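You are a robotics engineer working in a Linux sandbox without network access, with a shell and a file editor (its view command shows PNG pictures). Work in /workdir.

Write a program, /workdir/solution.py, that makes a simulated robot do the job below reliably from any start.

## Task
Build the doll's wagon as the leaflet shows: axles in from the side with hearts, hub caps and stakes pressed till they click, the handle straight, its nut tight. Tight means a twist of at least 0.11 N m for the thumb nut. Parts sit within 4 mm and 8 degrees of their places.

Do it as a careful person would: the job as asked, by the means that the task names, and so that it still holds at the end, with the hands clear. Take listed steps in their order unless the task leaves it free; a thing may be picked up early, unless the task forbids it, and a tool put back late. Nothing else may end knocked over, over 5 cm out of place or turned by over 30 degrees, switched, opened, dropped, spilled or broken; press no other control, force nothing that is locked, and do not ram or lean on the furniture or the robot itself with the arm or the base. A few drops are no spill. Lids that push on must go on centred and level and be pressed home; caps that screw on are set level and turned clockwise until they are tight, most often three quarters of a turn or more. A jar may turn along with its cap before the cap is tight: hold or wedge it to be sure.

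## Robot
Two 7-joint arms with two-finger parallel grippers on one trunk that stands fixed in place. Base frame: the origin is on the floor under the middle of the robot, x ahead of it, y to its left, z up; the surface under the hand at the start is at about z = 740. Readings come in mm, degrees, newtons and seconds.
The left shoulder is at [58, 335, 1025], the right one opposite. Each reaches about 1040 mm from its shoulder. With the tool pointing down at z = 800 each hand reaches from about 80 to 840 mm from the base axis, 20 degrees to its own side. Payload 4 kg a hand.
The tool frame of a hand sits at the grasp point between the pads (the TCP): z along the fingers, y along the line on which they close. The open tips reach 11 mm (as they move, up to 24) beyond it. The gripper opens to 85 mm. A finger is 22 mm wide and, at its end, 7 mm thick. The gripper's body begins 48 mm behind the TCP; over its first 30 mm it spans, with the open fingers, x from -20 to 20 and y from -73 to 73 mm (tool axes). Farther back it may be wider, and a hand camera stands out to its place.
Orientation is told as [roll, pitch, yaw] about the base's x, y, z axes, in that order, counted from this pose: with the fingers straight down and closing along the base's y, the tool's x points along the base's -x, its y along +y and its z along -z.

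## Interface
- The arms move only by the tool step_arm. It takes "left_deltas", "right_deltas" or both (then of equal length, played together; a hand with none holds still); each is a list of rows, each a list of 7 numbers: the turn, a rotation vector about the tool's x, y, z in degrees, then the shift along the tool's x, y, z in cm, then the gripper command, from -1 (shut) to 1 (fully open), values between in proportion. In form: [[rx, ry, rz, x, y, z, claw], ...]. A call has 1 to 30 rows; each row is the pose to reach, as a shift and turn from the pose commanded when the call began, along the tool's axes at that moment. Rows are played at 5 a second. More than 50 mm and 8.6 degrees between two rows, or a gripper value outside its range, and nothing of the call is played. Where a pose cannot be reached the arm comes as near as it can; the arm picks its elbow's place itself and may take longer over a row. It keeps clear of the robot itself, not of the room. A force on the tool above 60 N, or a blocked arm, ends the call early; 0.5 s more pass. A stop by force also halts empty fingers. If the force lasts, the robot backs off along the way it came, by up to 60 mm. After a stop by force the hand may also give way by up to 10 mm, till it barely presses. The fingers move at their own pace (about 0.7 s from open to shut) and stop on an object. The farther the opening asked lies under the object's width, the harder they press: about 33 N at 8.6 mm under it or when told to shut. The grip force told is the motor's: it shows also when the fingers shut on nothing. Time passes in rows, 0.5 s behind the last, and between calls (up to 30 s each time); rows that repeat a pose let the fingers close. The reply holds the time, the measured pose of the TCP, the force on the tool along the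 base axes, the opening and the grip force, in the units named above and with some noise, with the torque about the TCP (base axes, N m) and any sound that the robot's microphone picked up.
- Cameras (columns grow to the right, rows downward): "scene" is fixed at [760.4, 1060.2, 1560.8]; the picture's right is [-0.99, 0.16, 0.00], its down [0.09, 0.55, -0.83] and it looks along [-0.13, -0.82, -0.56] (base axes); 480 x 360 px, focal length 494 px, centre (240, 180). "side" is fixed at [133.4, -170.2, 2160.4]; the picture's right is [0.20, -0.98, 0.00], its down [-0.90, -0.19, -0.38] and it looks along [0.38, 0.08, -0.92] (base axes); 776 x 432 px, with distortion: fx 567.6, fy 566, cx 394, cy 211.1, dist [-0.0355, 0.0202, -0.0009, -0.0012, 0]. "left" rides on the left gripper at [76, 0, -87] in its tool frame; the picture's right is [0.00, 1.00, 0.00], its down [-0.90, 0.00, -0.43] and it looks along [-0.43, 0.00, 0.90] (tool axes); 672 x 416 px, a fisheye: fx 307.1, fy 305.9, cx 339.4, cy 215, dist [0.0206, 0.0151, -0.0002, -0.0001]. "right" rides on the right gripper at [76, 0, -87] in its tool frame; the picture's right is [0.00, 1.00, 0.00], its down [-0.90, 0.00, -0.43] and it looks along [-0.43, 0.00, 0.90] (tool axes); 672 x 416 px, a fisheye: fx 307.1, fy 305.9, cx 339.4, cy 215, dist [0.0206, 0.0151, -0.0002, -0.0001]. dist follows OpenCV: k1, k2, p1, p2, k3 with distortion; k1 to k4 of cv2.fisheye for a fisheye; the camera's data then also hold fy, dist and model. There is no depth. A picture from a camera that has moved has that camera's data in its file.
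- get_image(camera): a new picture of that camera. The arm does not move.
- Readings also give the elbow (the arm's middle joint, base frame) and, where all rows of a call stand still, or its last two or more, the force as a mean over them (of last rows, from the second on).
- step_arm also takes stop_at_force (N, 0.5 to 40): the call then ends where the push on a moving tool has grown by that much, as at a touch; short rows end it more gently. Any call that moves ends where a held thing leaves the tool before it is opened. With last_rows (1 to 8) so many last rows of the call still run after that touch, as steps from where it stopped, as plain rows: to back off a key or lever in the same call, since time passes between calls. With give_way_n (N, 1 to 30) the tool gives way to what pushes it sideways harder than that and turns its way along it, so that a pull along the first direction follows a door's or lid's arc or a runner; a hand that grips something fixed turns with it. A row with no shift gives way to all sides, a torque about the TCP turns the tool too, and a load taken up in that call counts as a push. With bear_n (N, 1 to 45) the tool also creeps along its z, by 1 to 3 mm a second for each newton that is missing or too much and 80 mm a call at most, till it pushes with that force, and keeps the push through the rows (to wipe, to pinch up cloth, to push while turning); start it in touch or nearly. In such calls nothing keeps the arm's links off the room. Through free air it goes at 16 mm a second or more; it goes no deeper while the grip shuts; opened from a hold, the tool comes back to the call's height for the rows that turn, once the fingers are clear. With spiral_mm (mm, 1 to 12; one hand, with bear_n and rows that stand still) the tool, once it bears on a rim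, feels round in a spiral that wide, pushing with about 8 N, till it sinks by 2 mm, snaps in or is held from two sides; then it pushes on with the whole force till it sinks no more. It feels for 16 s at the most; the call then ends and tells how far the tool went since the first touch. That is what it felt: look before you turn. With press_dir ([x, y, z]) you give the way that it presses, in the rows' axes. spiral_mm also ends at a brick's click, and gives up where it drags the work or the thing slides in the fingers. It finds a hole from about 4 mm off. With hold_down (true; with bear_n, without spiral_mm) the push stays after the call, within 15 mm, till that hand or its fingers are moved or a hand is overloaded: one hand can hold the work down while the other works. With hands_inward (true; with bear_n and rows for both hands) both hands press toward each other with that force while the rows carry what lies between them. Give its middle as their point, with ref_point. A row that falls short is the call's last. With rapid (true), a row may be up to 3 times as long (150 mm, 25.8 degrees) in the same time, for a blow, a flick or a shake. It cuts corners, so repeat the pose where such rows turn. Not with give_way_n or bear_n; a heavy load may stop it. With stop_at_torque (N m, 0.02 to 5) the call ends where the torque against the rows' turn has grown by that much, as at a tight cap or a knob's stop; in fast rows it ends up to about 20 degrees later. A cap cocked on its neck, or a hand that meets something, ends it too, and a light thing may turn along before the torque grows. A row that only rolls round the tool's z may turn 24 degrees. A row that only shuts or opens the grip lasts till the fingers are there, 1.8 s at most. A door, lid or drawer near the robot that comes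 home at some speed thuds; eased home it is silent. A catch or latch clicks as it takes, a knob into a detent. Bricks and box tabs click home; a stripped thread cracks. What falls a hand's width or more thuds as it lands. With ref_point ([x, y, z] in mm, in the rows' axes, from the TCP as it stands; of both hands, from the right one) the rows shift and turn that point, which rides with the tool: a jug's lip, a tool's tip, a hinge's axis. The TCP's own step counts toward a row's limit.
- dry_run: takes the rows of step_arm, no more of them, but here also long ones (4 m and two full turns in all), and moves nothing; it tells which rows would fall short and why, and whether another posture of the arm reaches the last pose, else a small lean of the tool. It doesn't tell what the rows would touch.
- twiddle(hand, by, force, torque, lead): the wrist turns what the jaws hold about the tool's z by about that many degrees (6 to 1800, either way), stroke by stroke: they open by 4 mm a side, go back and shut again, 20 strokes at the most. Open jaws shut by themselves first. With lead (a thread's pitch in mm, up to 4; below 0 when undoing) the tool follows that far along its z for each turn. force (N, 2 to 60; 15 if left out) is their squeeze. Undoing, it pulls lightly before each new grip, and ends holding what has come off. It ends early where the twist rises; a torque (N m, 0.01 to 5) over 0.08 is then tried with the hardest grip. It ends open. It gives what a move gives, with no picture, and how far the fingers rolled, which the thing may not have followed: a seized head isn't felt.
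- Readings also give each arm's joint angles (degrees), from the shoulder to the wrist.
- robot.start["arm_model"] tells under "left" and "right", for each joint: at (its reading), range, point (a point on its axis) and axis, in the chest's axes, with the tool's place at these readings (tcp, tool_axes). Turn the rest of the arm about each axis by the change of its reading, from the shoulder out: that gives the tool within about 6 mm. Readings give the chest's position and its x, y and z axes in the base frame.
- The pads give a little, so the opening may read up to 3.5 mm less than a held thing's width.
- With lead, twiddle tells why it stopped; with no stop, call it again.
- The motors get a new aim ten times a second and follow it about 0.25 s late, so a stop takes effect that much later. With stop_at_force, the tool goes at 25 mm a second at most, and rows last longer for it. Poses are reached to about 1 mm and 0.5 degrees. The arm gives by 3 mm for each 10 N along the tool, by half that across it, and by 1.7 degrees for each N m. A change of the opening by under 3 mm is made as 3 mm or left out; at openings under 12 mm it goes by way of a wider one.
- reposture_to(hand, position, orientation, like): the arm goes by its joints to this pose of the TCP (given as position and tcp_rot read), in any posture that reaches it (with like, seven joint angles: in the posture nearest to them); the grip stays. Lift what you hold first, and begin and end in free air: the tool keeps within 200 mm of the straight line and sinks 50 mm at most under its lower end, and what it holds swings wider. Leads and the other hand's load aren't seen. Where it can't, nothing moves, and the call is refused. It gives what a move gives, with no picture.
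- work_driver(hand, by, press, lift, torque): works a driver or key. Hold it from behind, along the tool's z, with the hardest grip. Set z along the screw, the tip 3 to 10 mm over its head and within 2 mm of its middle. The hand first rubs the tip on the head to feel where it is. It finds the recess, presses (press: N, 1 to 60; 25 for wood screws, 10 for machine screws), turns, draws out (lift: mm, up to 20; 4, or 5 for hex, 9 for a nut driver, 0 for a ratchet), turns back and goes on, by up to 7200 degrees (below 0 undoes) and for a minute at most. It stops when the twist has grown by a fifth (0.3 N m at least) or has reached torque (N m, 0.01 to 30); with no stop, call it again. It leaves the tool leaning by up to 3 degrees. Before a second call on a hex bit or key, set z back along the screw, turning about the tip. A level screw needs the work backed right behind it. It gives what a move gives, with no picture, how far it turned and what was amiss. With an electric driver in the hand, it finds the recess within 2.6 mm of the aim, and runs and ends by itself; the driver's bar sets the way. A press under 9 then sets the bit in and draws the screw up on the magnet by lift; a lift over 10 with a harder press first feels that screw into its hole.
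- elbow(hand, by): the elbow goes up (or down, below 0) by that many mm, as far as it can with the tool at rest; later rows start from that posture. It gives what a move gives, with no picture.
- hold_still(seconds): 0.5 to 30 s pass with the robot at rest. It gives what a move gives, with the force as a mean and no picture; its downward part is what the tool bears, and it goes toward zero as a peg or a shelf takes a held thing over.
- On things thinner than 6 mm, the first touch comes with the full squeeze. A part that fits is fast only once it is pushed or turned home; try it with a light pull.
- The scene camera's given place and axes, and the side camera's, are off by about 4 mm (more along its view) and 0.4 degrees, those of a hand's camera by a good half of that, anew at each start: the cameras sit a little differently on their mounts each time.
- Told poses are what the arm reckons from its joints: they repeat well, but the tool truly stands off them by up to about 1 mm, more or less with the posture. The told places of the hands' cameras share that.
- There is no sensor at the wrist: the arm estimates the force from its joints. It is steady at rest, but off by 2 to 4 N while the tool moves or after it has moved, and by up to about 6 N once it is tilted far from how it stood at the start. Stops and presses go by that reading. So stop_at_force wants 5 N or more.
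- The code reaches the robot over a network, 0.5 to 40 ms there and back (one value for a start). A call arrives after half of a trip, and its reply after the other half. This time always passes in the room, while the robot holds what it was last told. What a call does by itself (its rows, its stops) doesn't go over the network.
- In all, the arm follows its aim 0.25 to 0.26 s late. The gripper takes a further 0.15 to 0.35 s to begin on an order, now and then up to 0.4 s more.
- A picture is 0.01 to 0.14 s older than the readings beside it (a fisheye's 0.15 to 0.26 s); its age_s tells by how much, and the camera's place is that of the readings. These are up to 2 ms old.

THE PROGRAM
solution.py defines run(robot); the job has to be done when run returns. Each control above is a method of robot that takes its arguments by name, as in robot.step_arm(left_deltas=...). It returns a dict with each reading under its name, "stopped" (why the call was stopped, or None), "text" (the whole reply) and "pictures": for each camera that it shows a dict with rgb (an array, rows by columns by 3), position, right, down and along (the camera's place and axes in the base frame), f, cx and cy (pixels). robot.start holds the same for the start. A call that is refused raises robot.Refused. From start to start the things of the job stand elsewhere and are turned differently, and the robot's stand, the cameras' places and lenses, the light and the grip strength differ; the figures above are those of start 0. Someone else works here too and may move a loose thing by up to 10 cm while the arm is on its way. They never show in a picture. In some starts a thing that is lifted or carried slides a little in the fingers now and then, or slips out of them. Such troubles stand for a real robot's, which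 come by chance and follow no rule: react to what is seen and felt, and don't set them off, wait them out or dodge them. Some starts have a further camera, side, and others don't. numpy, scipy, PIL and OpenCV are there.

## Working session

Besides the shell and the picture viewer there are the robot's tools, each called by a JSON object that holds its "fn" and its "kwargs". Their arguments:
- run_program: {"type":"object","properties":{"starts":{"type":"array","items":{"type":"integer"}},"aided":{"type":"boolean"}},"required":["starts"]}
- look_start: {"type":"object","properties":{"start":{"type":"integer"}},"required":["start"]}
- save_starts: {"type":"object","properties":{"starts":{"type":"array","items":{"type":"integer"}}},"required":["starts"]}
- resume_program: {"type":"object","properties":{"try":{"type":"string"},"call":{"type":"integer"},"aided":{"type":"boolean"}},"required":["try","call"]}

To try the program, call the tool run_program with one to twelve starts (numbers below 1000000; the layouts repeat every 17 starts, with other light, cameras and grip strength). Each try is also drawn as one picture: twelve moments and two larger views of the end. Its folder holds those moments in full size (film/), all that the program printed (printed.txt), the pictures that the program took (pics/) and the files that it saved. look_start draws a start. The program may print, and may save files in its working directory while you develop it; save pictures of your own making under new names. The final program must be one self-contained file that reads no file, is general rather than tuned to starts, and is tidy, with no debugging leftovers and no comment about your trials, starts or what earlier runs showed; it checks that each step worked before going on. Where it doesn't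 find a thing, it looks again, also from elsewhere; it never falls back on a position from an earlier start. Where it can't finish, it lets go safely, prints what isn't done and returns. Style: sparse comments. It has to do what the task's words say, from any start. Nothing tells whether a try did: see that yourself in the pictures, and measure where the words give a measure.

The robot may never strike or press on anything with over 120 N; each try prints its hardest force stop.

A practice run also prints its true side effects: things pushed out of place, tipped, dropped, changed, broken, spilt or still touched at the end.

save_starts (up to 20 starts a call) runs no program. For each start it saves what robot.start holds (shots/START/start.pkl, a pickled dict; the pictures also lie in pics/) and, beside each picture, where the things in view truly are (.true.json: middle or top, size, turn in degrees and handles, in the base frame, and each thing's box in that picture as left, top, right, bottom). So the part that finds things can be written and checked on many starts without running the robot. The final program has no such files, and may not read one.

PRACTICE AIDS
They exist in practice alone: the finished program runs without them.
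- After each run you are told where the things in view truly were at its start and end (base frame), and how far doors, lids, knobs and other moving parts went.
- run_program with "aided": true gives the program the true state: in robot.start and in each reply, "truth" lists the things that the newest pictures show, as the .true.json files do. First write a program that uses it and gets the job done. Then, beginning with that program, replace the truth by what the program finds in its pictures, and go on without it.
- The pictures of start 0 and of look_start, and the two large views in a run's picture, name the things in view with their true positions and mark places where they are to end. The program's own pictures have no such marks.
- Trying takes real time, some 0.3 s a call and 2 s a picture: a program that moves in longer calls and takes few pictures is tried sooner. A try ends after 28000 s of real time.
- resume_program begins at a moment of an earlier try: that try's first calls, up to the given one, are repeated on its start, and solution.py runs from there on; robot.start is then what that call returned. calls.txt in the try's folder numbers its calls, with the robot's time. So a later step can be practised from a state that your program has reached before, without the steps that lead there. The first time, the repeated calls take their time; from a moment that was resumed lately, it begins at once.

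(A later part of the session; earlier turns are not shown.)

```bash
cd /workdir && cat src/f_handle.py
```

```text
# ---------------------------------------------------------------- handling

HOVER = shift(0, 0, -65)
TILTS = (0, 15, -15, 25, -30, 35, 45, 53, 60)
SQUARE, ASKEW = (0, 180), (30, -30, 150, 210, 50, -50, 130, 230)
LEVEL = (140, 180, 180)

# How each kind may be held: the point, the width there, how far under it the tips go, the turns of the closing
# line from its y axis and, if the hold will do to fit it, the least, best and most angle from its z to the tool's.
HOLDS = {
    "wheel": [((0, 0, -6), 56, depth, [0], (40, 90, 95)) for depth in (9, 5)],
    "axle": [((0, 0, z), 6, depth, [0], (57, 68, 92)) for depth in (10, 5.5) for z in (-90, -112)],
    "cap": [((0, 0, -6.5), 17.6, 5.2, [0], (33, 45, 55))],
    "stake": [((0, 0, -15), 17, 6, [0], None), ((0, 0, -34), 9.8, 4.6, [0], (36, 45, 55)),
              ((0, 0, -15), 17, 2.5, [0], None), ((0, 0, -24), 48, 4.5, (90, 270), None)],
    "long rail": [((x, 0, 5), 22, 3.3, SQUARE, LEVEL) for x in (0, 25, -25)]
                 + [((x, 0, 5), 22, 3.3, SQUARE + ASKEW, None) for x in (0, 55, -55)],
    "short rail": [((0, 0, 5), 22, 3.3, SQUARE, LEVEL)] + [((x, 0, 5), 22, 3.3, SQUARE + ASKEW, None) for x in (0, 35, -35)],
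    "handle": [((x, 0, 4.5), 22, 2.8, SQUARE + ASKEW, None) for x in (50, 20)]
              + [((2, 0, 4.5), 22, 2.8, SQUARE, LEVEL), ((94, 0, 4.5), 48, 2.8, SQUARE, None)],
    "nut": [((0, 0, 7), 24.2, 5, [0], None), ((0, 0, 7), 24.2, 0, [0], (177, 180, 180))],
}
ROLLS = {"axle": (0, 10, -10, 20, -20), "wheel": (0, 12, -12)}
TIP_UP = shift(25) @ about((0, 0, -18), turn(Y * 14))
DETOURS = {"axle": [shift(0, 0, -50), TIP_UP]}
FITTERS = {"wheel": ["left"], "axle": ["left"], "cap": ["left"], "handle": ["left"], "nut": ["right"]}


class Grip:
    """Where the tool is, in a thing's frame, when the finger tips reach `beyond` past a point of it."""

    def __init__(self, point, along, camera, width, beyond, spare=14, aside=0.0):
        self.T = self.held = frame(point, along, camera) @ shift(aside, 0, beyond - tip_of(width))
        self.width, self.opening, self.twin, self.penalty = width, min(width + spare, 85), np.eye(4), 0.0

    def stages(self):
        """Openings, with the tool's pose for each. The tips sink as they close, so to sweep a flat thing
        square the hand starts low and rises."""
        if self.held is self.T:
            return [(self.opening, self.T)]
        widths = np.linspace(self.opening, self.width, 5)
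        return [(w, self.T @ shift(0, 0, tip_of(self.width) - tip_of(to))) for w, to in zip(widths, widths[1:])]


def leaning(down, toward, tilt):
    """The tool's z and x with the camera toward `toward` and that side tilted up."""
    c, s = np.cos(np.radians(tilt)), np.sin(np.radians(tilt))
    return c * down + s * toward, c * toward - s * down


def pinch(pose, point, width, depth, skew, tilt, spare):
    """A grip with a level closing line whose lowest corner is `depth` under the point."""
    c, s = np.cos(np.radians(tilt)), abs(np.sin(np.radians(tilt)))
    aside = np.clip(11 - depth * s, 0, 11) * min(1, abs(tilt) / 30)
    toward = spin(Z, skew) @ unit(np.cross(Z, pose[:3, 1]))
    along, camera = leaning(-Z, toward, tilt) @ pose[:3, :3]
    return Grip(point, along, camera, width, (depth - (11 - aside) * s) / c, spare, aside * np.sign(tilt))


def twins(kind, T):
    """The poses that a thing cannot be told from T in; a round thing's have their y axis level."""
    if kind in FLATS:
        return [T] if kind == "handle" else [T, T @ turn(Z * 180)]
    poses = [T] + {"wheel": [T @ OVER], "nut": [T @ shift(0, 0, 14) @ OVER]}.get(kind, [])
    if abs(T[2, 2]) > 0.9:
        return [frame(P[:3, 3], P[:3, 2], spin(Z, a)[0]) for P in poses for a in range(0, 360, 15)]
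    return [frame(P[:3, 3], P[:3, 2], s * Z) for P in poses for s in (1, -1)]


def grips(kind, T, fitting):
    """The grips on a thing that lies at T; with `fitting`, only those that will do to fit it."""
    for pose in twins(kind, T)[:1 if kind in FLATS else None]:
        holds = [hold for hold in HOLDS[kind] if hold[-1] or not fitting]
        for rank, (point, width, depth, skews, slants) in enumerate(holds):
            depth = min(depth, put(pose, point)[2] - TABLE - 1.4)
            for skew, tilt, tight, roll in itertools.product(skews, TILTS, (False, True), ROLLS.get(kind, [0])):
                askew = skew in ASKEW
                spare = (7 if tight else 14) + (8 if width > 50 else 0) + (abs(wrap(2 * skew)) / 2.7 if askew else 0)
                if depth < 0 or fitting and askew:
                    continue
                grip = pinch(pose, point, width, depth, skew, tilt, spare)
                grip.twin = inv(T) @ pose @ turn(Z * roll)
                grip.penalty = 0.2 * rank + 0.6 * tight + 1.5 * askew + abs(roll) / 25
                slant = angle(grip.T[:3, 2], Z)
                if askew:
                    grip.held = pinch(pose, point, width, depth, 180 * round(skew / 180), tilt, spare).T
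                if not fitting or slants[0] <= slant <= slants[2]:
                    grip.penalty += abs(slant - slants[1]) / 40 if fitting else abs(tilt) / 60
                    yield grip


class Handler(Finder):
    """Takes things, puts them down and keeps the work place clear."""

    def __init__(self, robot):
        super().__init__(robot)
        self.zones, self.daring, self.dice = {}, 0.0, np.random.default_rng(1)

    def loose(self, *kinds):
        return [t for t in self.of(*kinds) if t.on is None and not t.lost]

    def fitters(self, kind):
        return [h for h in self.hands if h.name in FITTERS.get(kind, [h.name])]

    def stance(self, hand, T, opening, obstacles, bound=np.inf):
        """The cost of coming to T along the tool and leaving so."""
        cost = self.cost(hand, T, opening, obstacles)
        return cost + self.cost(hand, T @ HOVER, opening, obstacles) if cost < bound else np.inf

    def takes(self, thing, hands, options, where=None, more=()):
        """The (cost, hand, grip) by which a thing can be taken where it is, or at `where`."""
        start = thing.pose() if where is None else where
        own = [(s, start @ inv(thing.pose()) @ P) for t in self.load(thing) for s, P in t.pieces()]
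        around = {hand: self.obstacles(hand, [thing]) + own + list(more) for hand in hands}
        for grip in sorted(options, key=lambda g: g.penalty):
            for hand in hands:
                cost = grip.penalty + self.stance(hand, start @ grip.twin @ grip.stages()[0][1], grip.opening, around[hand])
                if cost < np.inf:
                    yield cost + self.daring * self.dice.random(), hand, grip

    def ease(self, thing, where, more=()):
        """What it costs to take a thing from a place so that it can be fitted."""
        takes = self.takes(thing, self.fitters(thing.kind), grips(thing.kind, where, True), where, more)
        return min((take[0] for take in itertools.islice(takes, 4)), default=8)

    def plan(self, thing, takes, goals, crowd=()):
        """The best (cost, hand, grip, goal) to bring a thing to one of the goals, or None."""
        best, known = (np.inf,), {}
        around = {hand: self.obstacles(hand, [thing]) + list(crowd) for hand in self.hands}
        for cost, hand, grip in sorted(takes, key=lambda take: take[0]):
            for goal in goals if cost < best[0] else ():
                T = goal @ grip.held
                key = hand, grip.opening, *np.round(T[:3] * [20, 20, 20, 1]).ravel()
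                if key not in known:
                    known[key] = self.stance(hand, T, grip.opening, around[hand], best[0] - cost)
                    known[key] += self.daring * self.dice.random() + 0.8 * max(hand.side * T[1, 2], 0)
                    if any(hand.posture(goal @ P @ grip.held, 1)[1] >= 1 for P in DETOURS.get(thing.kind, [])):
                        known[key] = np.inf
                if cost + known[key] < best[0]:
                    best = cost + known[key], hand, grip, goal
        return best if best[0] < np.inf else None

    def reach(self, hand, thing, grip, give=FLAT):
        """Brings the open fingers round a thing, by sight, and shuts them."""
        self.grip(hand, max(grip.opening, 55))
        self.travel(hand, thing.pose() @ grip.T @ HOVER)
        view, before = self.look(hand), thing.middle()
        if not self.check(thing, [view], give, least=0.55) or norm(thing.middle() - before) > 7:
            thing.lost = thing.on is None
            raise Trouble(f"the {thing.kind} is not where it was")
        for stage, (opening, place) in enumerate(grip.stages()):
            T = thing.pose() @ place
            self.grip(hand, opening)
            if stage == 0:
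                self.settle(hand, T @ shift(0, 0, -35))
            if self.line(hand, T, 10, stop_at_force=12) and norm(hand.T[:3, 3] - T[:3, 3]) > 3:
                thing.lost = thing.on is None
                raise Trouble(f"the fingers met something at the {thing.kind}")
        self.grip(hand, 0)
        if not -4.5 < hand.width - grip.width < (3 if grip.held is grip.T else 20):
            self.grip(hand, grip.opening)
            thing.lost = thing.on is None
            raise Trouble(f"the fingers missed the {thing.kind}")

    def take(self, hand, thing, grip, lift=True):
        for rider in self.load(thing):
            rider.T = inv(grip.twin) @ rider.T if rider.on is thing else rider.T
        thing.T = thing.T @ grip.twin
        self.reach(hand, thing, grip)
        error = inv(hand.T) @ thing.pose() @ grip.T
        thing.on, thing.propped = hand, False
        thing.T = shift(error[0, 3], 0, error[2, 3]) @ turn(Y * turn_of(error)[1]) @ inv(grip.held)
        hand.opening, hand.held = grip.opening, grip.held
        if lift:
            self.lift(hand, 60)

    def lift(self, hand, height):
        def fine(T):
            q, strain = hand.posture(T)
            return strain < 1 and separation(hand.pieces(T, q=q), self.other(hand).pieces(), 15) >= 15

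        above = shift(0, 0, height) @ hand.aim
        if not fine(above):
            self.settle(hand, shift(0, 0, 20) @ hand.aim)
            drawn_in = (self.raised(hand, above, 0) or [above])[0]
            above = drawn_in if fine(drawn_in) else hand.aim @ shift(0, 0, 20 - height)
        if self.line(hand, above, 15):
            raise Trouble("stopped while lifting")
        hand.free = hand.aim

    def let_go(self, hand, back=HOVER):
        self.grip(hand, hand.opening)
        self.line(hand, hand.aim @ back)
        hand.busy, hand.free = False, hand.aim

    def set_down(self, hand, thing, goal):
        T = goal @ inv(thing.T)
        self.travel(hand, shift(0, 0, 45) @ T, steady=thing is self.body or len(self.load(thing)) > 1)
        self.line(hand, shift(0, 0, 8) @ T, 10, stop_at_force=12)
        self.line(hand, shift(0, 0, -1) @ T, 4, stop_at_force=8)
        thing.on, thing.T = None, goal
        self.let_go(hand)
        self.grip(hand, max(hand.opening, 55))
        thing.lost = not self.check(thing, [self.look(hand)], least=0.55)
        if thing.lost:
            self.locate(thing)

    def spots(self, thing, movers):
        """Poses on the table, outside the work zones, where a thing has room; the best first."""
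        cell, corner = 4.0, np.array([100, self.middle - 700])
        free = np.ones((250, 350), np.uint8)
        for solid, T in self.clutter(thing, *self.hands) + sum(self.zones.values(), []):
            cells = ((put(T, solid.corners)[:, :2] - corner) / cell).astype(np.int32)
            cv2.fillConvexPoly(free, cv2.convexHull(cells[:, ::-1].copy()), 0)
        room = cv2.distanceTransform(free, cv2.DIST_L2, 5) * cell
        grid = np.array(list(itertools.product(range(290, 760, 20), self.middle + np.arange(-480, 500, 20))))
        spans = [np.min([abs(norm(grid - h.shoulder[:2], axis=1) - 480) for h in hands], 0)
                 for hands in (movers, self.fitters(thing.kind))]
        far = sum(np.maximum(span - 130, 0) / 100 + 9 * (span > 250) for span in spans)
        far = far + norm(grid - thing.middle()[:2], axis=1) / 600
        options = []
        laden = int(len(self.load(thing)) > 1)
        shape = np.vstack([put(inv(thing.pose()) @ T, s.skin) for t in self.load(thing) for s, T in t.pieces()])
        for rank, (lie, _, yaws) in enumerate(LIES[thing.kind][laden:2 if laden or thing.kind == "cap" else 1]):
            for yaw in range(0, 360, 30) if len(yaws) > 1 else [0]:
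                skin = put(turn(Z * yaw) @ lie, shape)[::3, :2]
                gap = room[tuple(((grid[:, None] + skin - corner) / cell).astype(int).T)].min(0)
                score = far + 12 / np.minimum(gap + 0.1, 45) + 9 * (gap < 16) + 0.3 * self.dice.random(len(grid))
                options += [(score[i] + 0.1 * rank, level(*grid[i], yaw) @ lie) for i in np.argsort(score)[:12] if score[i] < 9]
        return [T for _, T in sorted(options, key=lambda option: option[0])]

    def place_for(self, thing, takes):
        """The plan to put a thing where it is out of the way and easy to take for fitting, or None."""
        zones = sum(self.zones.values(), [])
        takes = sorted(takes, key=lambda take: take[0])[:12]
        best = np.inf, None
        for rank, spot in enumerate(self.spots(thing, {hand for _, hand, _ in takes}) if takes else []):
            if best[0] < 1.2 + rank / 15 + self.daring or rank > 70:
                break
            ease = self.ease(thing, spot, zones)
            choice = ease < best[0] and self.plan(thing, takes, twins(thing.kind, spot))
            if choice and ease + (choice[0] - takes[0][0]) / 2 < best[0]:
                best = ease + (choice[0] - takes[0][0]) / 2, choice
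        return best[1]

    def move_aside(self, thing):
        """Moves a thing to a better place or, where it is hemmed in, one of its neighbours."""
        near = {t: separation(t.pieces(), thing.pieces(), 70) for t in self.loose(*HOLDS) if t is not thing}
        neighbours = sorted((t for t in near if near[t] < 70 and t.kind not in ("wheel", "axle")), key=near.get)
        for mover in self.burden(thing) + [thing] + neighbours:
            if mover is thing or self.daring or not self.burden(mover):
                takes = list(self.takes(mover, self.idle(), grips(mover.kind, mover.pose(), False)))
                choice = self.place_for(mover, takes)
                if choice:
                    _, hand, grip, goal = choice
                    self.take(hand, mover, grip)
                    return self.set_down(hand, mover, goal)
        thing.lost = True
        raise Trouble(f"the {thing.kind} cannot be taken")

    def burden(self, thing):
        """The things that lean on a flat one."""
        return [t for t in self.loose(*HOLDS) if thing.kind in FLATS and t.propped and t is not thing
                and separation(t.pieces(), thing.pieces(), 4) < 4]

    def clear(self, zone):
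        for _ in range(20):
            inside = [t for t in self.loose("stake", "cap", "nut", *FLATS) if separation(t.pieces(), zone, 0) < 0]
            if not inside:
                return
            self.move_aside(min(inside, key=lambda t: t.kind in FLATS))
        raise Trouble("the work place cannot be cleared")

    def choose(self, things, goals, crowd=()):
        """The best (thing, hand, grip, goal) for fitting one of the things, or None."""
        plans = {t: self.plan(t, self.takes(t, self.fitters(t.kind), grips(t.kind, t.pose(), True)), goals, crowd)
                 for t in things if t.kind in ("axle", "wheel") or not t.propped and not self.burden(t)}
        thing = min(filter(plans.get, plans), key=lambda t: plans[t][0], default=None)
        return thing and (thing, *plans[thing][1:])

    def fetch(self, kind, goals, crowd=(), among=None):
        """Takes a thing of a kind so that it can be brought to one of the goals; returns hand, thing and goal."""
        for _ in range(5):
            things = sorted(among or self.loose(kind), key=lambda t: (t.propped, len(self.burden(t))))
            choice = self.choose(things, goals, crowd)
            if choice:
                thing, hand, grip, goal = choice
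                self.take(hand, thing, grip)
                return hand, thing, goal
            if things:
                self.move_aside(things[self.dice.integers(len(things)) if self.daring else 0])
        raise Trouble(f"no {kind} can be brought to its place")

    def drop_off(self, hand, thing):
        """Puts down what a hand still holds: at a free place if it can, else straight down."""
        grip = Grip((0, 0, 0), Z, X, 0, 0, hand.opening)
        grip.held = inv(thing.T)
        choice = thing is not self.body and self.place_for(thing, [(0, hand, grip)])
        if choice and not self.daring > 2:
            return self.set_down(hand, thing, choice[3])
        self.line(hand, shift(0, 0, TABLE + 25 - hand.T[2, 3]) @ hand.aim, 8, stop_at_force=8)
        self.lose(hand)
        self.let_go(hand)

    def free_hands(self, keep=()):
        for hand in self.hands:
            if not self.load(hand) and hand.claw == -1 and hand.width > 1.5:
                self.grip(hand, min(hand.width + 14, 85))
            if norm(hand.T[:3, 3] - hand.free[:3, 3]) > 5 and not self.body.rides(hand):
                self.line(hand, hand.free, 12)
            hand.busy = False
        for thing in self.things:
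            if thing.on in self.hands and thing not in keep:
                self.drop_off(thing.on, thing)
```

```bash
cd /workdir && sed -n 1,300p src/g_build.py
```

```text
# ---------------------------------------------------------------- building

HEART_SIDE, FAR_SIDE = -HALF_WIDTH, HALF_WIDTH
SEATED, HOME = -6.5, -9.0
RAILS = [("long rail", shift(0, y, 12)) for y in (-42, 42)] + [
    ("short rail", shift(x, 0, 22) @ turn(Z * 90)) for x in (-87, 87)]
TIGHT = 0.17
TAPS = [np.zeros(3)] + [r * spin(Z, a)[0] for r, first in ((1, 0), (2, 30)) for a in range(first, 360, 60)]

CARRY = [Grip((-62, 0, -56), Z, s * Y, 22, 30, 20) for s in (1, -1)]
TONGUE_END = (158, 0, -35)
TONGUE = Grip(TONGUE_END, *leaning(Z, -X, 60), 24, 12, 20)
OUTLINE = np.vstack([s.corners for s in SHAPES["body"]]
                    + [put(shift(x, 0, AXLE_DEPTH + 2) @ turn(X * 90), SHAPES["wheel"][0].corners) for x in AXLES])
CROSSBAR = Grip((94, 0, 4.5), *leaning(-Z, -X, 40), 48, 9, 16)
ON_DECK = frame((-50, 0, tip_of(0)), -Z, -X)
UPRIGHT = shift(7, 0, -DECK) @ OVER     # the body after it is turned over, in its frame before that


def bore(x, y, way=1):
    """The pose of something on the line of an axle that points to the far side, or with way -1 back."""
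    return frame((x, y, AXLE_DEPTH), way * Y, -Z)


def bolster(x):
    return Grip((x, 28, -56), *leaning(Z, Y, -30), 22, 18, 20)


def spear(wheel, side, roll, depth):
    """An axle that far through a standing wheel; it points a little down, or the wheel would tip and jam on it."""
    way = side * unit(wheel.pose()[:3, 2] * [1, 1, 0])
    tip = wheel.middle() - 7 * way + 0.7 * Z + depth * (way - 0.087 * Z)
    return frame(tip, way - 0.14 * Z, Z) @ turn(Z * roll)


def tipped(degrees, gap=0.0, spun=True):
    """The wagon, held by its tongue and tipped up from where it lay upside down; `gap` over the table."""
    P = shift(-110 * spun) @ about(TONGUE_END, turn(Z * 180 * spun) @ turn(Y * degrees))
    return shift(0, 0, -gap - put(P, OUTLINE)[:, 2].max()) @ P


def buffer(x, y, camera):
    """The tool with its shut fingers across the line of an axle."""
    return frame((x, y, AXLE_DEPTH), Z, camera * Y) @ shift(0, 0, 8 - tip_of(0))


# For each stage of the upturned body: its best place, the room it needs, and poses the left and right hand must take.
FOOT = [box((-112, 112), (-67, 67), (-60, 0)), box((100, 182), (-22, 22), (-60, 0))]
STAGES = {
    "axles": ((490, -150, 0),
              FOOT + [box((-95, 95), (-165, -55), (-75, -13)), box((-85, 85), (-245, -55), (-110, -28))],
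              [buffer(x, -92, 1) for x in AXLES], [bolster(x).T for x in AXLES]),
    "wheels": ((490, -150, 180), FOOT + [box((-105, 105), (-125, 140), (-75, -11))],
               [buffer(x, 62, -1) for x in AXLES], [buffer(x, -92, -1) for x in AXLES]),
    "upright": ((480, -160, 90), [box((-130, 130), (-95, 95), (-70, 0)), box((130, 262), (-55, 55), (-70, 0))],
                [TONGUE.T, TONGUE.T @ HOVER, tipped(68, 40) @ TONGUE.T, tipped(90, 30) @ TONGUE.T,
                 UPRIGHT @ shift(*STUD) @ CROSSBAR.T, frame((94, 42, -125), Z, X)],
                [frame((149, 0, -70), Z, -X), frame((-80, 42, -125), Z, -X)]),
}


class Builder(Handler):
    """The steps of the leaflet."""

    def __init__(self, robot):
        super().__init__(robot)
        self.places, self.fast, self.overview, self.inspected = {}, set(), None, False

    def choose_places(self):
        """Picks for each stage a place within easy reach from which few parts have to be moved."""
        staying = self.loose("stake", "cap", "nut", *FLATS)
        for name, ((x, y, yaw), room, *poses) in STAGES.items():
            stored = [] if name == "upright" else self.of("wheel", "axle")
            fixed = [p for t in self.of("rack", "cradle", "block") + stored + self.fixed for p in t.pieces()]
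            options = []
            for dx, dy, turned in itertools.product(range(-60, 61, 20), range(-140, 101, 20), range(-20, 21, 10)):
                P = level(x + dx, y + dy, yaw + turned) @ OVER
                zone = [(s, P) for s in room]
                if separation(fixed, zone, 0) >= 0:
                    inside = [t for t in staying if separation(t.pieces(), zone, 0) < 0]
                    options.append((np.hypot(dx, dy) / 80 + abs(turned) / 30 + 0.5 * len(inside), P, inside))
            best = np.inf,
            for cost, P, inside in sorted(options, key=lambda option: option[0]):
                if cost < best[0]:
                    cost += sum(self.cost(h, P @ T, 40, fixed) for h, some in zip(self.hands, poses) for T in some)
                    best = min(best, (cost, P, inside), key=lambda option: option[0])
            if best[0] == np.inf:
                raise Trouble("there is no room to work")
            self.places[name], self.zones[name] = best[1], [(s, best[1]) for s in room]
            staying = [t for t in staying if t not in best[2]]

    def upright(self):
        return self.body.pose()[2, 2] > 0.9

    def stage(self, name):
        """Clears the place of a stage and brings the body there."""
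        body = self.body
        if self.upright():
            self.zones = {name: [(s, body.pose() @ inv(UPRIGHT)) for s in STAGES["upright"][1]]}
            return self.clear(self.zones[name])
        self.zones = {key: self.zones[key] for key in itertools.dropwhile(name.__ne__, self.zones)}
        self.clear(self.zones[name])
        away = inv(self.places[name]) @ body.pose()
        if norm(away[:3, 3]) > 12 or norm(turn_of(away)) > 6 or body.propped:
            choice = self.plan(body, self.takes(body, self.idle(), CARRY), [self.places[name]])
            if choice is None:
                raise Trouble("the body cannot be carried")
            _, hand, grip, goal = choice
            self.take(hand, body, grip)
            self.set_down(hand, body, goal)

    def see_body(self, hand):
        """Measures where the body stands, from well above."""
        body, before = self.body, self.body.middle()
        across = heading(body.pose()[:3, 1])
        stances = [(across + a + side, tilt) for tilt in (-5, 10, -20, 25) for a in (0, -20, 20, -45, 45) for side in (0, 180)]
        self.overview = self.look_at(hand, before + Z * 20, 250, stances, 0.22)
        if self.overview is None:
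            raise Trouble("the wagon cannot be looked at")
        if not self.check(body, [self.overview], least=0.62) or norm(body.middle() - before) > 3:
            body.lost = not self.recognise(body, [self.overview], before, 50)
        if body.lost or norm(body.middle() - before) > 25:
            raise Trouble("the wagon is not where it was")

    def both_views(self, hand, thing, T):
        """Brings a held thing to a pose; pictures of it by its own hand and, from aslant, by the other."""
        self.travel(hand, T @ inv(thing.T), steady=thing.kind == "axle")
        hand.busy = True
        ahead = heading(np.cross(hand.T[:3, 1], Z))
        turns = (90, 120, 60, 140, 40, 160, 20) if thing.kind in ("axle", "stake") else (45, 30, 65, 90, 0, 120, 150)
        stances = [(ahead + s * a, tilt) for tilt in (-22, -8, -34, 10) for a in turns for s in (1, -1)]
        other = self.other(hand)
        side = self.look(other) if other.busy else self.look_at(other, T[:3, 3] - 15 * Z, 235, stances, 0.15)
        return [self.look(hand)] + [side] * bool(side)

    def in_hand(self, thing, views, target):
        """Measures how a held thing, which may have slid in the fingers, stands to its target."""
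        before = thing.T
        starts = [turn(Y * a) @ T for T in guesses(thing) + [shift(0, 0, 8) @ before] for a in (0, -7, 7)]
        snug = self.match(thing, views, SNUG, 8)[1]
        self.match_best(thing, starts, views, SLID, 12)
        gain = self.match(thing, views, SLID, 4)[1] - snug
        if gain < 9 + (0 if len(self.load(thing)) > 1 else 1.5 * norm((thing.T - before)[:3, 3])):
            thing.T = before
        if self.match(thing, views, SNUG, 8, target)[0] < 0.45:
            thing.T = before
            raise Trouble(f"the {thing.kind} sits askew in the fingers")

    def still_there(self, views):
        self.body.lost = self.doubt(self.body, views)
        if self.body.lost:
            raise Trouble("the wagon is not where it was")

    def present(self, hand, thing, place):
        """Brings a held thing to a place in the body's frame and measures both again there."""
        views = self.both_views(hand, thing, self.body.pose() @ place)
        self.still_there(views)
        self.in_hand(thing, views, self.body)

    def insert(self, hand, thing, goal, way, start, slack, spread=2.0):
        """Slides a held thing `start` mm along `way` to its goal; where it butts, it tries round about."""
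        self.make_way(hand)
        across = frame((0, 0, 0), way, np.roll(way, 1) + 0.1)
        for tap in TAPS:
            T = shift(*put(across, tap * spread)) @ goal @ inv(thing.T)
            self.settle(hand, shift(*-way * start) @ T)
            self.line(hand, T, 1.5, stop_at_force=5)
            if (T - hand.T)[:3, 3] @ way < slack:
                return
            self.line(hand, shift(*-way * (start + 4)) @ T, 8)
        raise Trouble(f"the {thing.kind} does not go in")

    def release(self, hand, thing, place, back=HOVER):
        thing.on, thing.T = self.body, place
        self.let_go(hand, back)
        self.confirm(thing, [self.look(hand)])

    def sits(self, thing, views):
        place = thing.T
        seen = self.check(thing, views, (3, 3, 3, 4, 4, 4), 8, 0.45) and norm(put(thing.T - place, thing.centre)) < 5
        thing.T = place
        return seen

    def confirm(self, thing, views):
        """Makes sure that a fitted part is at its place: if it is not seen there, that it lies nowhere else."""
        place = thing.T
        if self.sits(thing, views) or self.sits(thing, self.watch(thing.middle(), distance=220)):
            return
        expected = thing.middle()
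        thing.move_to(None)
        try:
            self.locate(thing)
            astray = norm(thing.middle() - expected) > 5
        except Trouble:
            astray = False
        if astray:
            self.fast.discard(thing)
            raise Trouble(f"the {thing.kind} is not at its place")
        thing.on, thing.T, thing.lost = self.body, place, False

    def part(self, kind, place):
        """The part that is fitted at a place of the body, or None."""
        return next((t for t in self.of(kind) if t.on is self.body and norm((t.T - place)[:3, 3]) < 15), None)

    def press(self, ways, most):
        """Pushes on with these hands, each its way, till something clicks."""
        clicks = self.clicks
        for _ in range(0, most, 2):
            if self.lines({hand: shift(*2 * way) @ hand.aim for hand, way in ways.items()}, 2) or self.clicks > clicks:
                break
        return self.clicks > clicks

    def wheel_on_axle(self):
        """An axle in the left hand, the wheel on it and where that stood; it is speared unless it is on already."""
        left = self.left
        for axle, wheel in itertools.product(self.loose("axle"), self.loose("wheel")):
            x, y, z = put(inv(axle.pose()), wheel.middle())
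            if np.hypot(x, y) < 12 and -SHAFT < z < 0 and abs(wheel.T[:3, 2] @ axle.T[:3, 2]) > 0.85:
                wheel.on, wheel.T = axle, shift(0, 0, z)
        for wheel in (t for t in self.of("wheel") if t.on in self.of("axle")):
            stood = wheel.pose()
            if wheel.on.on is None:
                self.fetch("axle", [self.body.pose() @ shift(0, 0, -60) @ bore(0, -70)], among=[wheel.on])
            return wheel.on, wheel, stood
        around = self.obstacles(left, self.of("axle"))
        spears = []
        for roll, wheel, side in itertools.product((0, 15, -15), self.loose("wheel"), (1, -1)):
            path = [(solid, spear(wheel, side, roll, -12)) for solid in SHAPES["axle"]]
            if abs(wheel.pose()[2, 2]) < 0.15 and separation(path, around, 4) >= 4:
                spears.append((spear(wheel, side, roll, 25), wheel, side, roll))
        hemmed = [wheel for wheel in self.loose("wheel") if self.ease(wheel, wheel.pose()) > 1.5]
        goals = [goal for goal, wheel, *_ in spears if wheel in hemmed]
        if self.daring or not self.choose(self.loose("axle"), goals):
            goals = [goal for goal, *_ in spears]
        _, axle, goal = self.fetch("axle", goals)
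        wheel, *how = next(rest for T, *rest in spears if T is goal)
        views = self.both_views(left, axle, shift(0, 0, 35) @ spear(wheel, *how, -25))
        wheel.lost = not any(self.check(wheel, views, (give, give, 0.1, 2, 2, 5), 2 * give) for give in (5, 12))
        if wheel.lost:
            raise Trouble("the wheel is not where it was")
        self.in_hand(axle, views, wheel)
        self.make_way(left)
        self.settle(left, spear(wheel, *how, -8) @ inv(axle.T))
        self.line(left, spear(wheel, *how, 25) @ inv(axle.T), 2.5, stop_at_force=5)
        stood, wheel.on, wheel.T = wheel.T, axle, shift(0, 0, -18)
        self.line(left, left.aim @ axle.T @ turn(Z * -how[1]) @ TIP_UP @ turn(Z * how[1]) @ inv(axle.T), 5)
        self.lift(left, 70)
        return axle, wheel, stood

    def fit_axle(self, x):
        left, right, body = *self.hands, self.body
        self.stage("axles")
        self.see_body(right)
        axle, wheel, stood = self.wheel_on_axle()
        held = inv(axle.T)[2, 3] + 10
        self.travel(left, body.pose() @ shift(0, 0, -70) @ bore(40, -110) @ inv(axle.T) @ turn(Y * 5), steady=True)
        for by in (33, -36):
            self.settle(left, left.aim @ turn(Y * by))
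        views = self.both_views(left, axle, body.pose() @ shift(0, 0, -30) @ bore(x, HEART_SIDE - 50))
        along = [shift(0, 0, z) for z in range(int(held), 0, 4)]
        if self.match_best(wheel, along, views, (2, 2, 5, 8, 8, 0), 10)[0] < 0.4:
            wheel.on, wheel.T, wheel.lost = None, stood, True
            raise Trouble("the wheel is not on the axle")
        self.still_there(views)
        self.in_hand(axle, views, body)

        right.busy = True
        self.reach(right, body, bolster(x), STILL)
        right.opening, way, depth = 50, body.pose()[:3, 1], -inv(axle.T)[2, 3] - 38
        self.insert(left, axle, body.pose() @ bore(x, HEART_SIDE + depth), way, depth + 4, depth - 30)
        depth += (left.aim @ axle.T - body.pose() @ bore(x, HEART_SIDE + depth))[:3, 3] @ way
        pinched = (inv(body.pose()) @ left.aim @ inv(left.held))[1, 3] - HEART_SIDE
        for stroke in [(100 - depth) / 2] * 2:
            start = body.pose() @ bore(x, HEART_SIDE + pinched - stroke) @ left.held
            self.grip(left, 20)
            self.settle(left, start)
            self.grip(left, 0)
            self.line(left, shift(*way * stroke) @ start, 2.5, stop_at_force=10)
            depth += (left.aim - start)[:3, 3] @ way
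        axle.move_to(body)
        wheel.move_to(body)
        self.let_go(left)
        axle.T, wheel.T = bore(x, HEART_SIDE - 14 + SHAFT), bore(x, HEART_SIDE - 7) @ shift(-1.5)
        self.push_home(left, x, SHAFT - 14 - depth)
        self.lift(left, 60)
        left.busy = False
        self.let_go(right)
        self.see_body(right)
        for part in (axle, wheel):
            self.confirm(part, [self.overview])

    def push_home(self, hand, x, out=0.0):
        """Pushes an axle that stands out by so much home with the shut fingers, which stay behind its head."""
        def behind(gap):
            return self.body.pose() @ buffer(x, HEART_SIDE - 37 - gap, hand.side)

        self.grip(hand, 0)
        self.travel(hand, shift(0, 0, 50) @ behind(out + 20))
```

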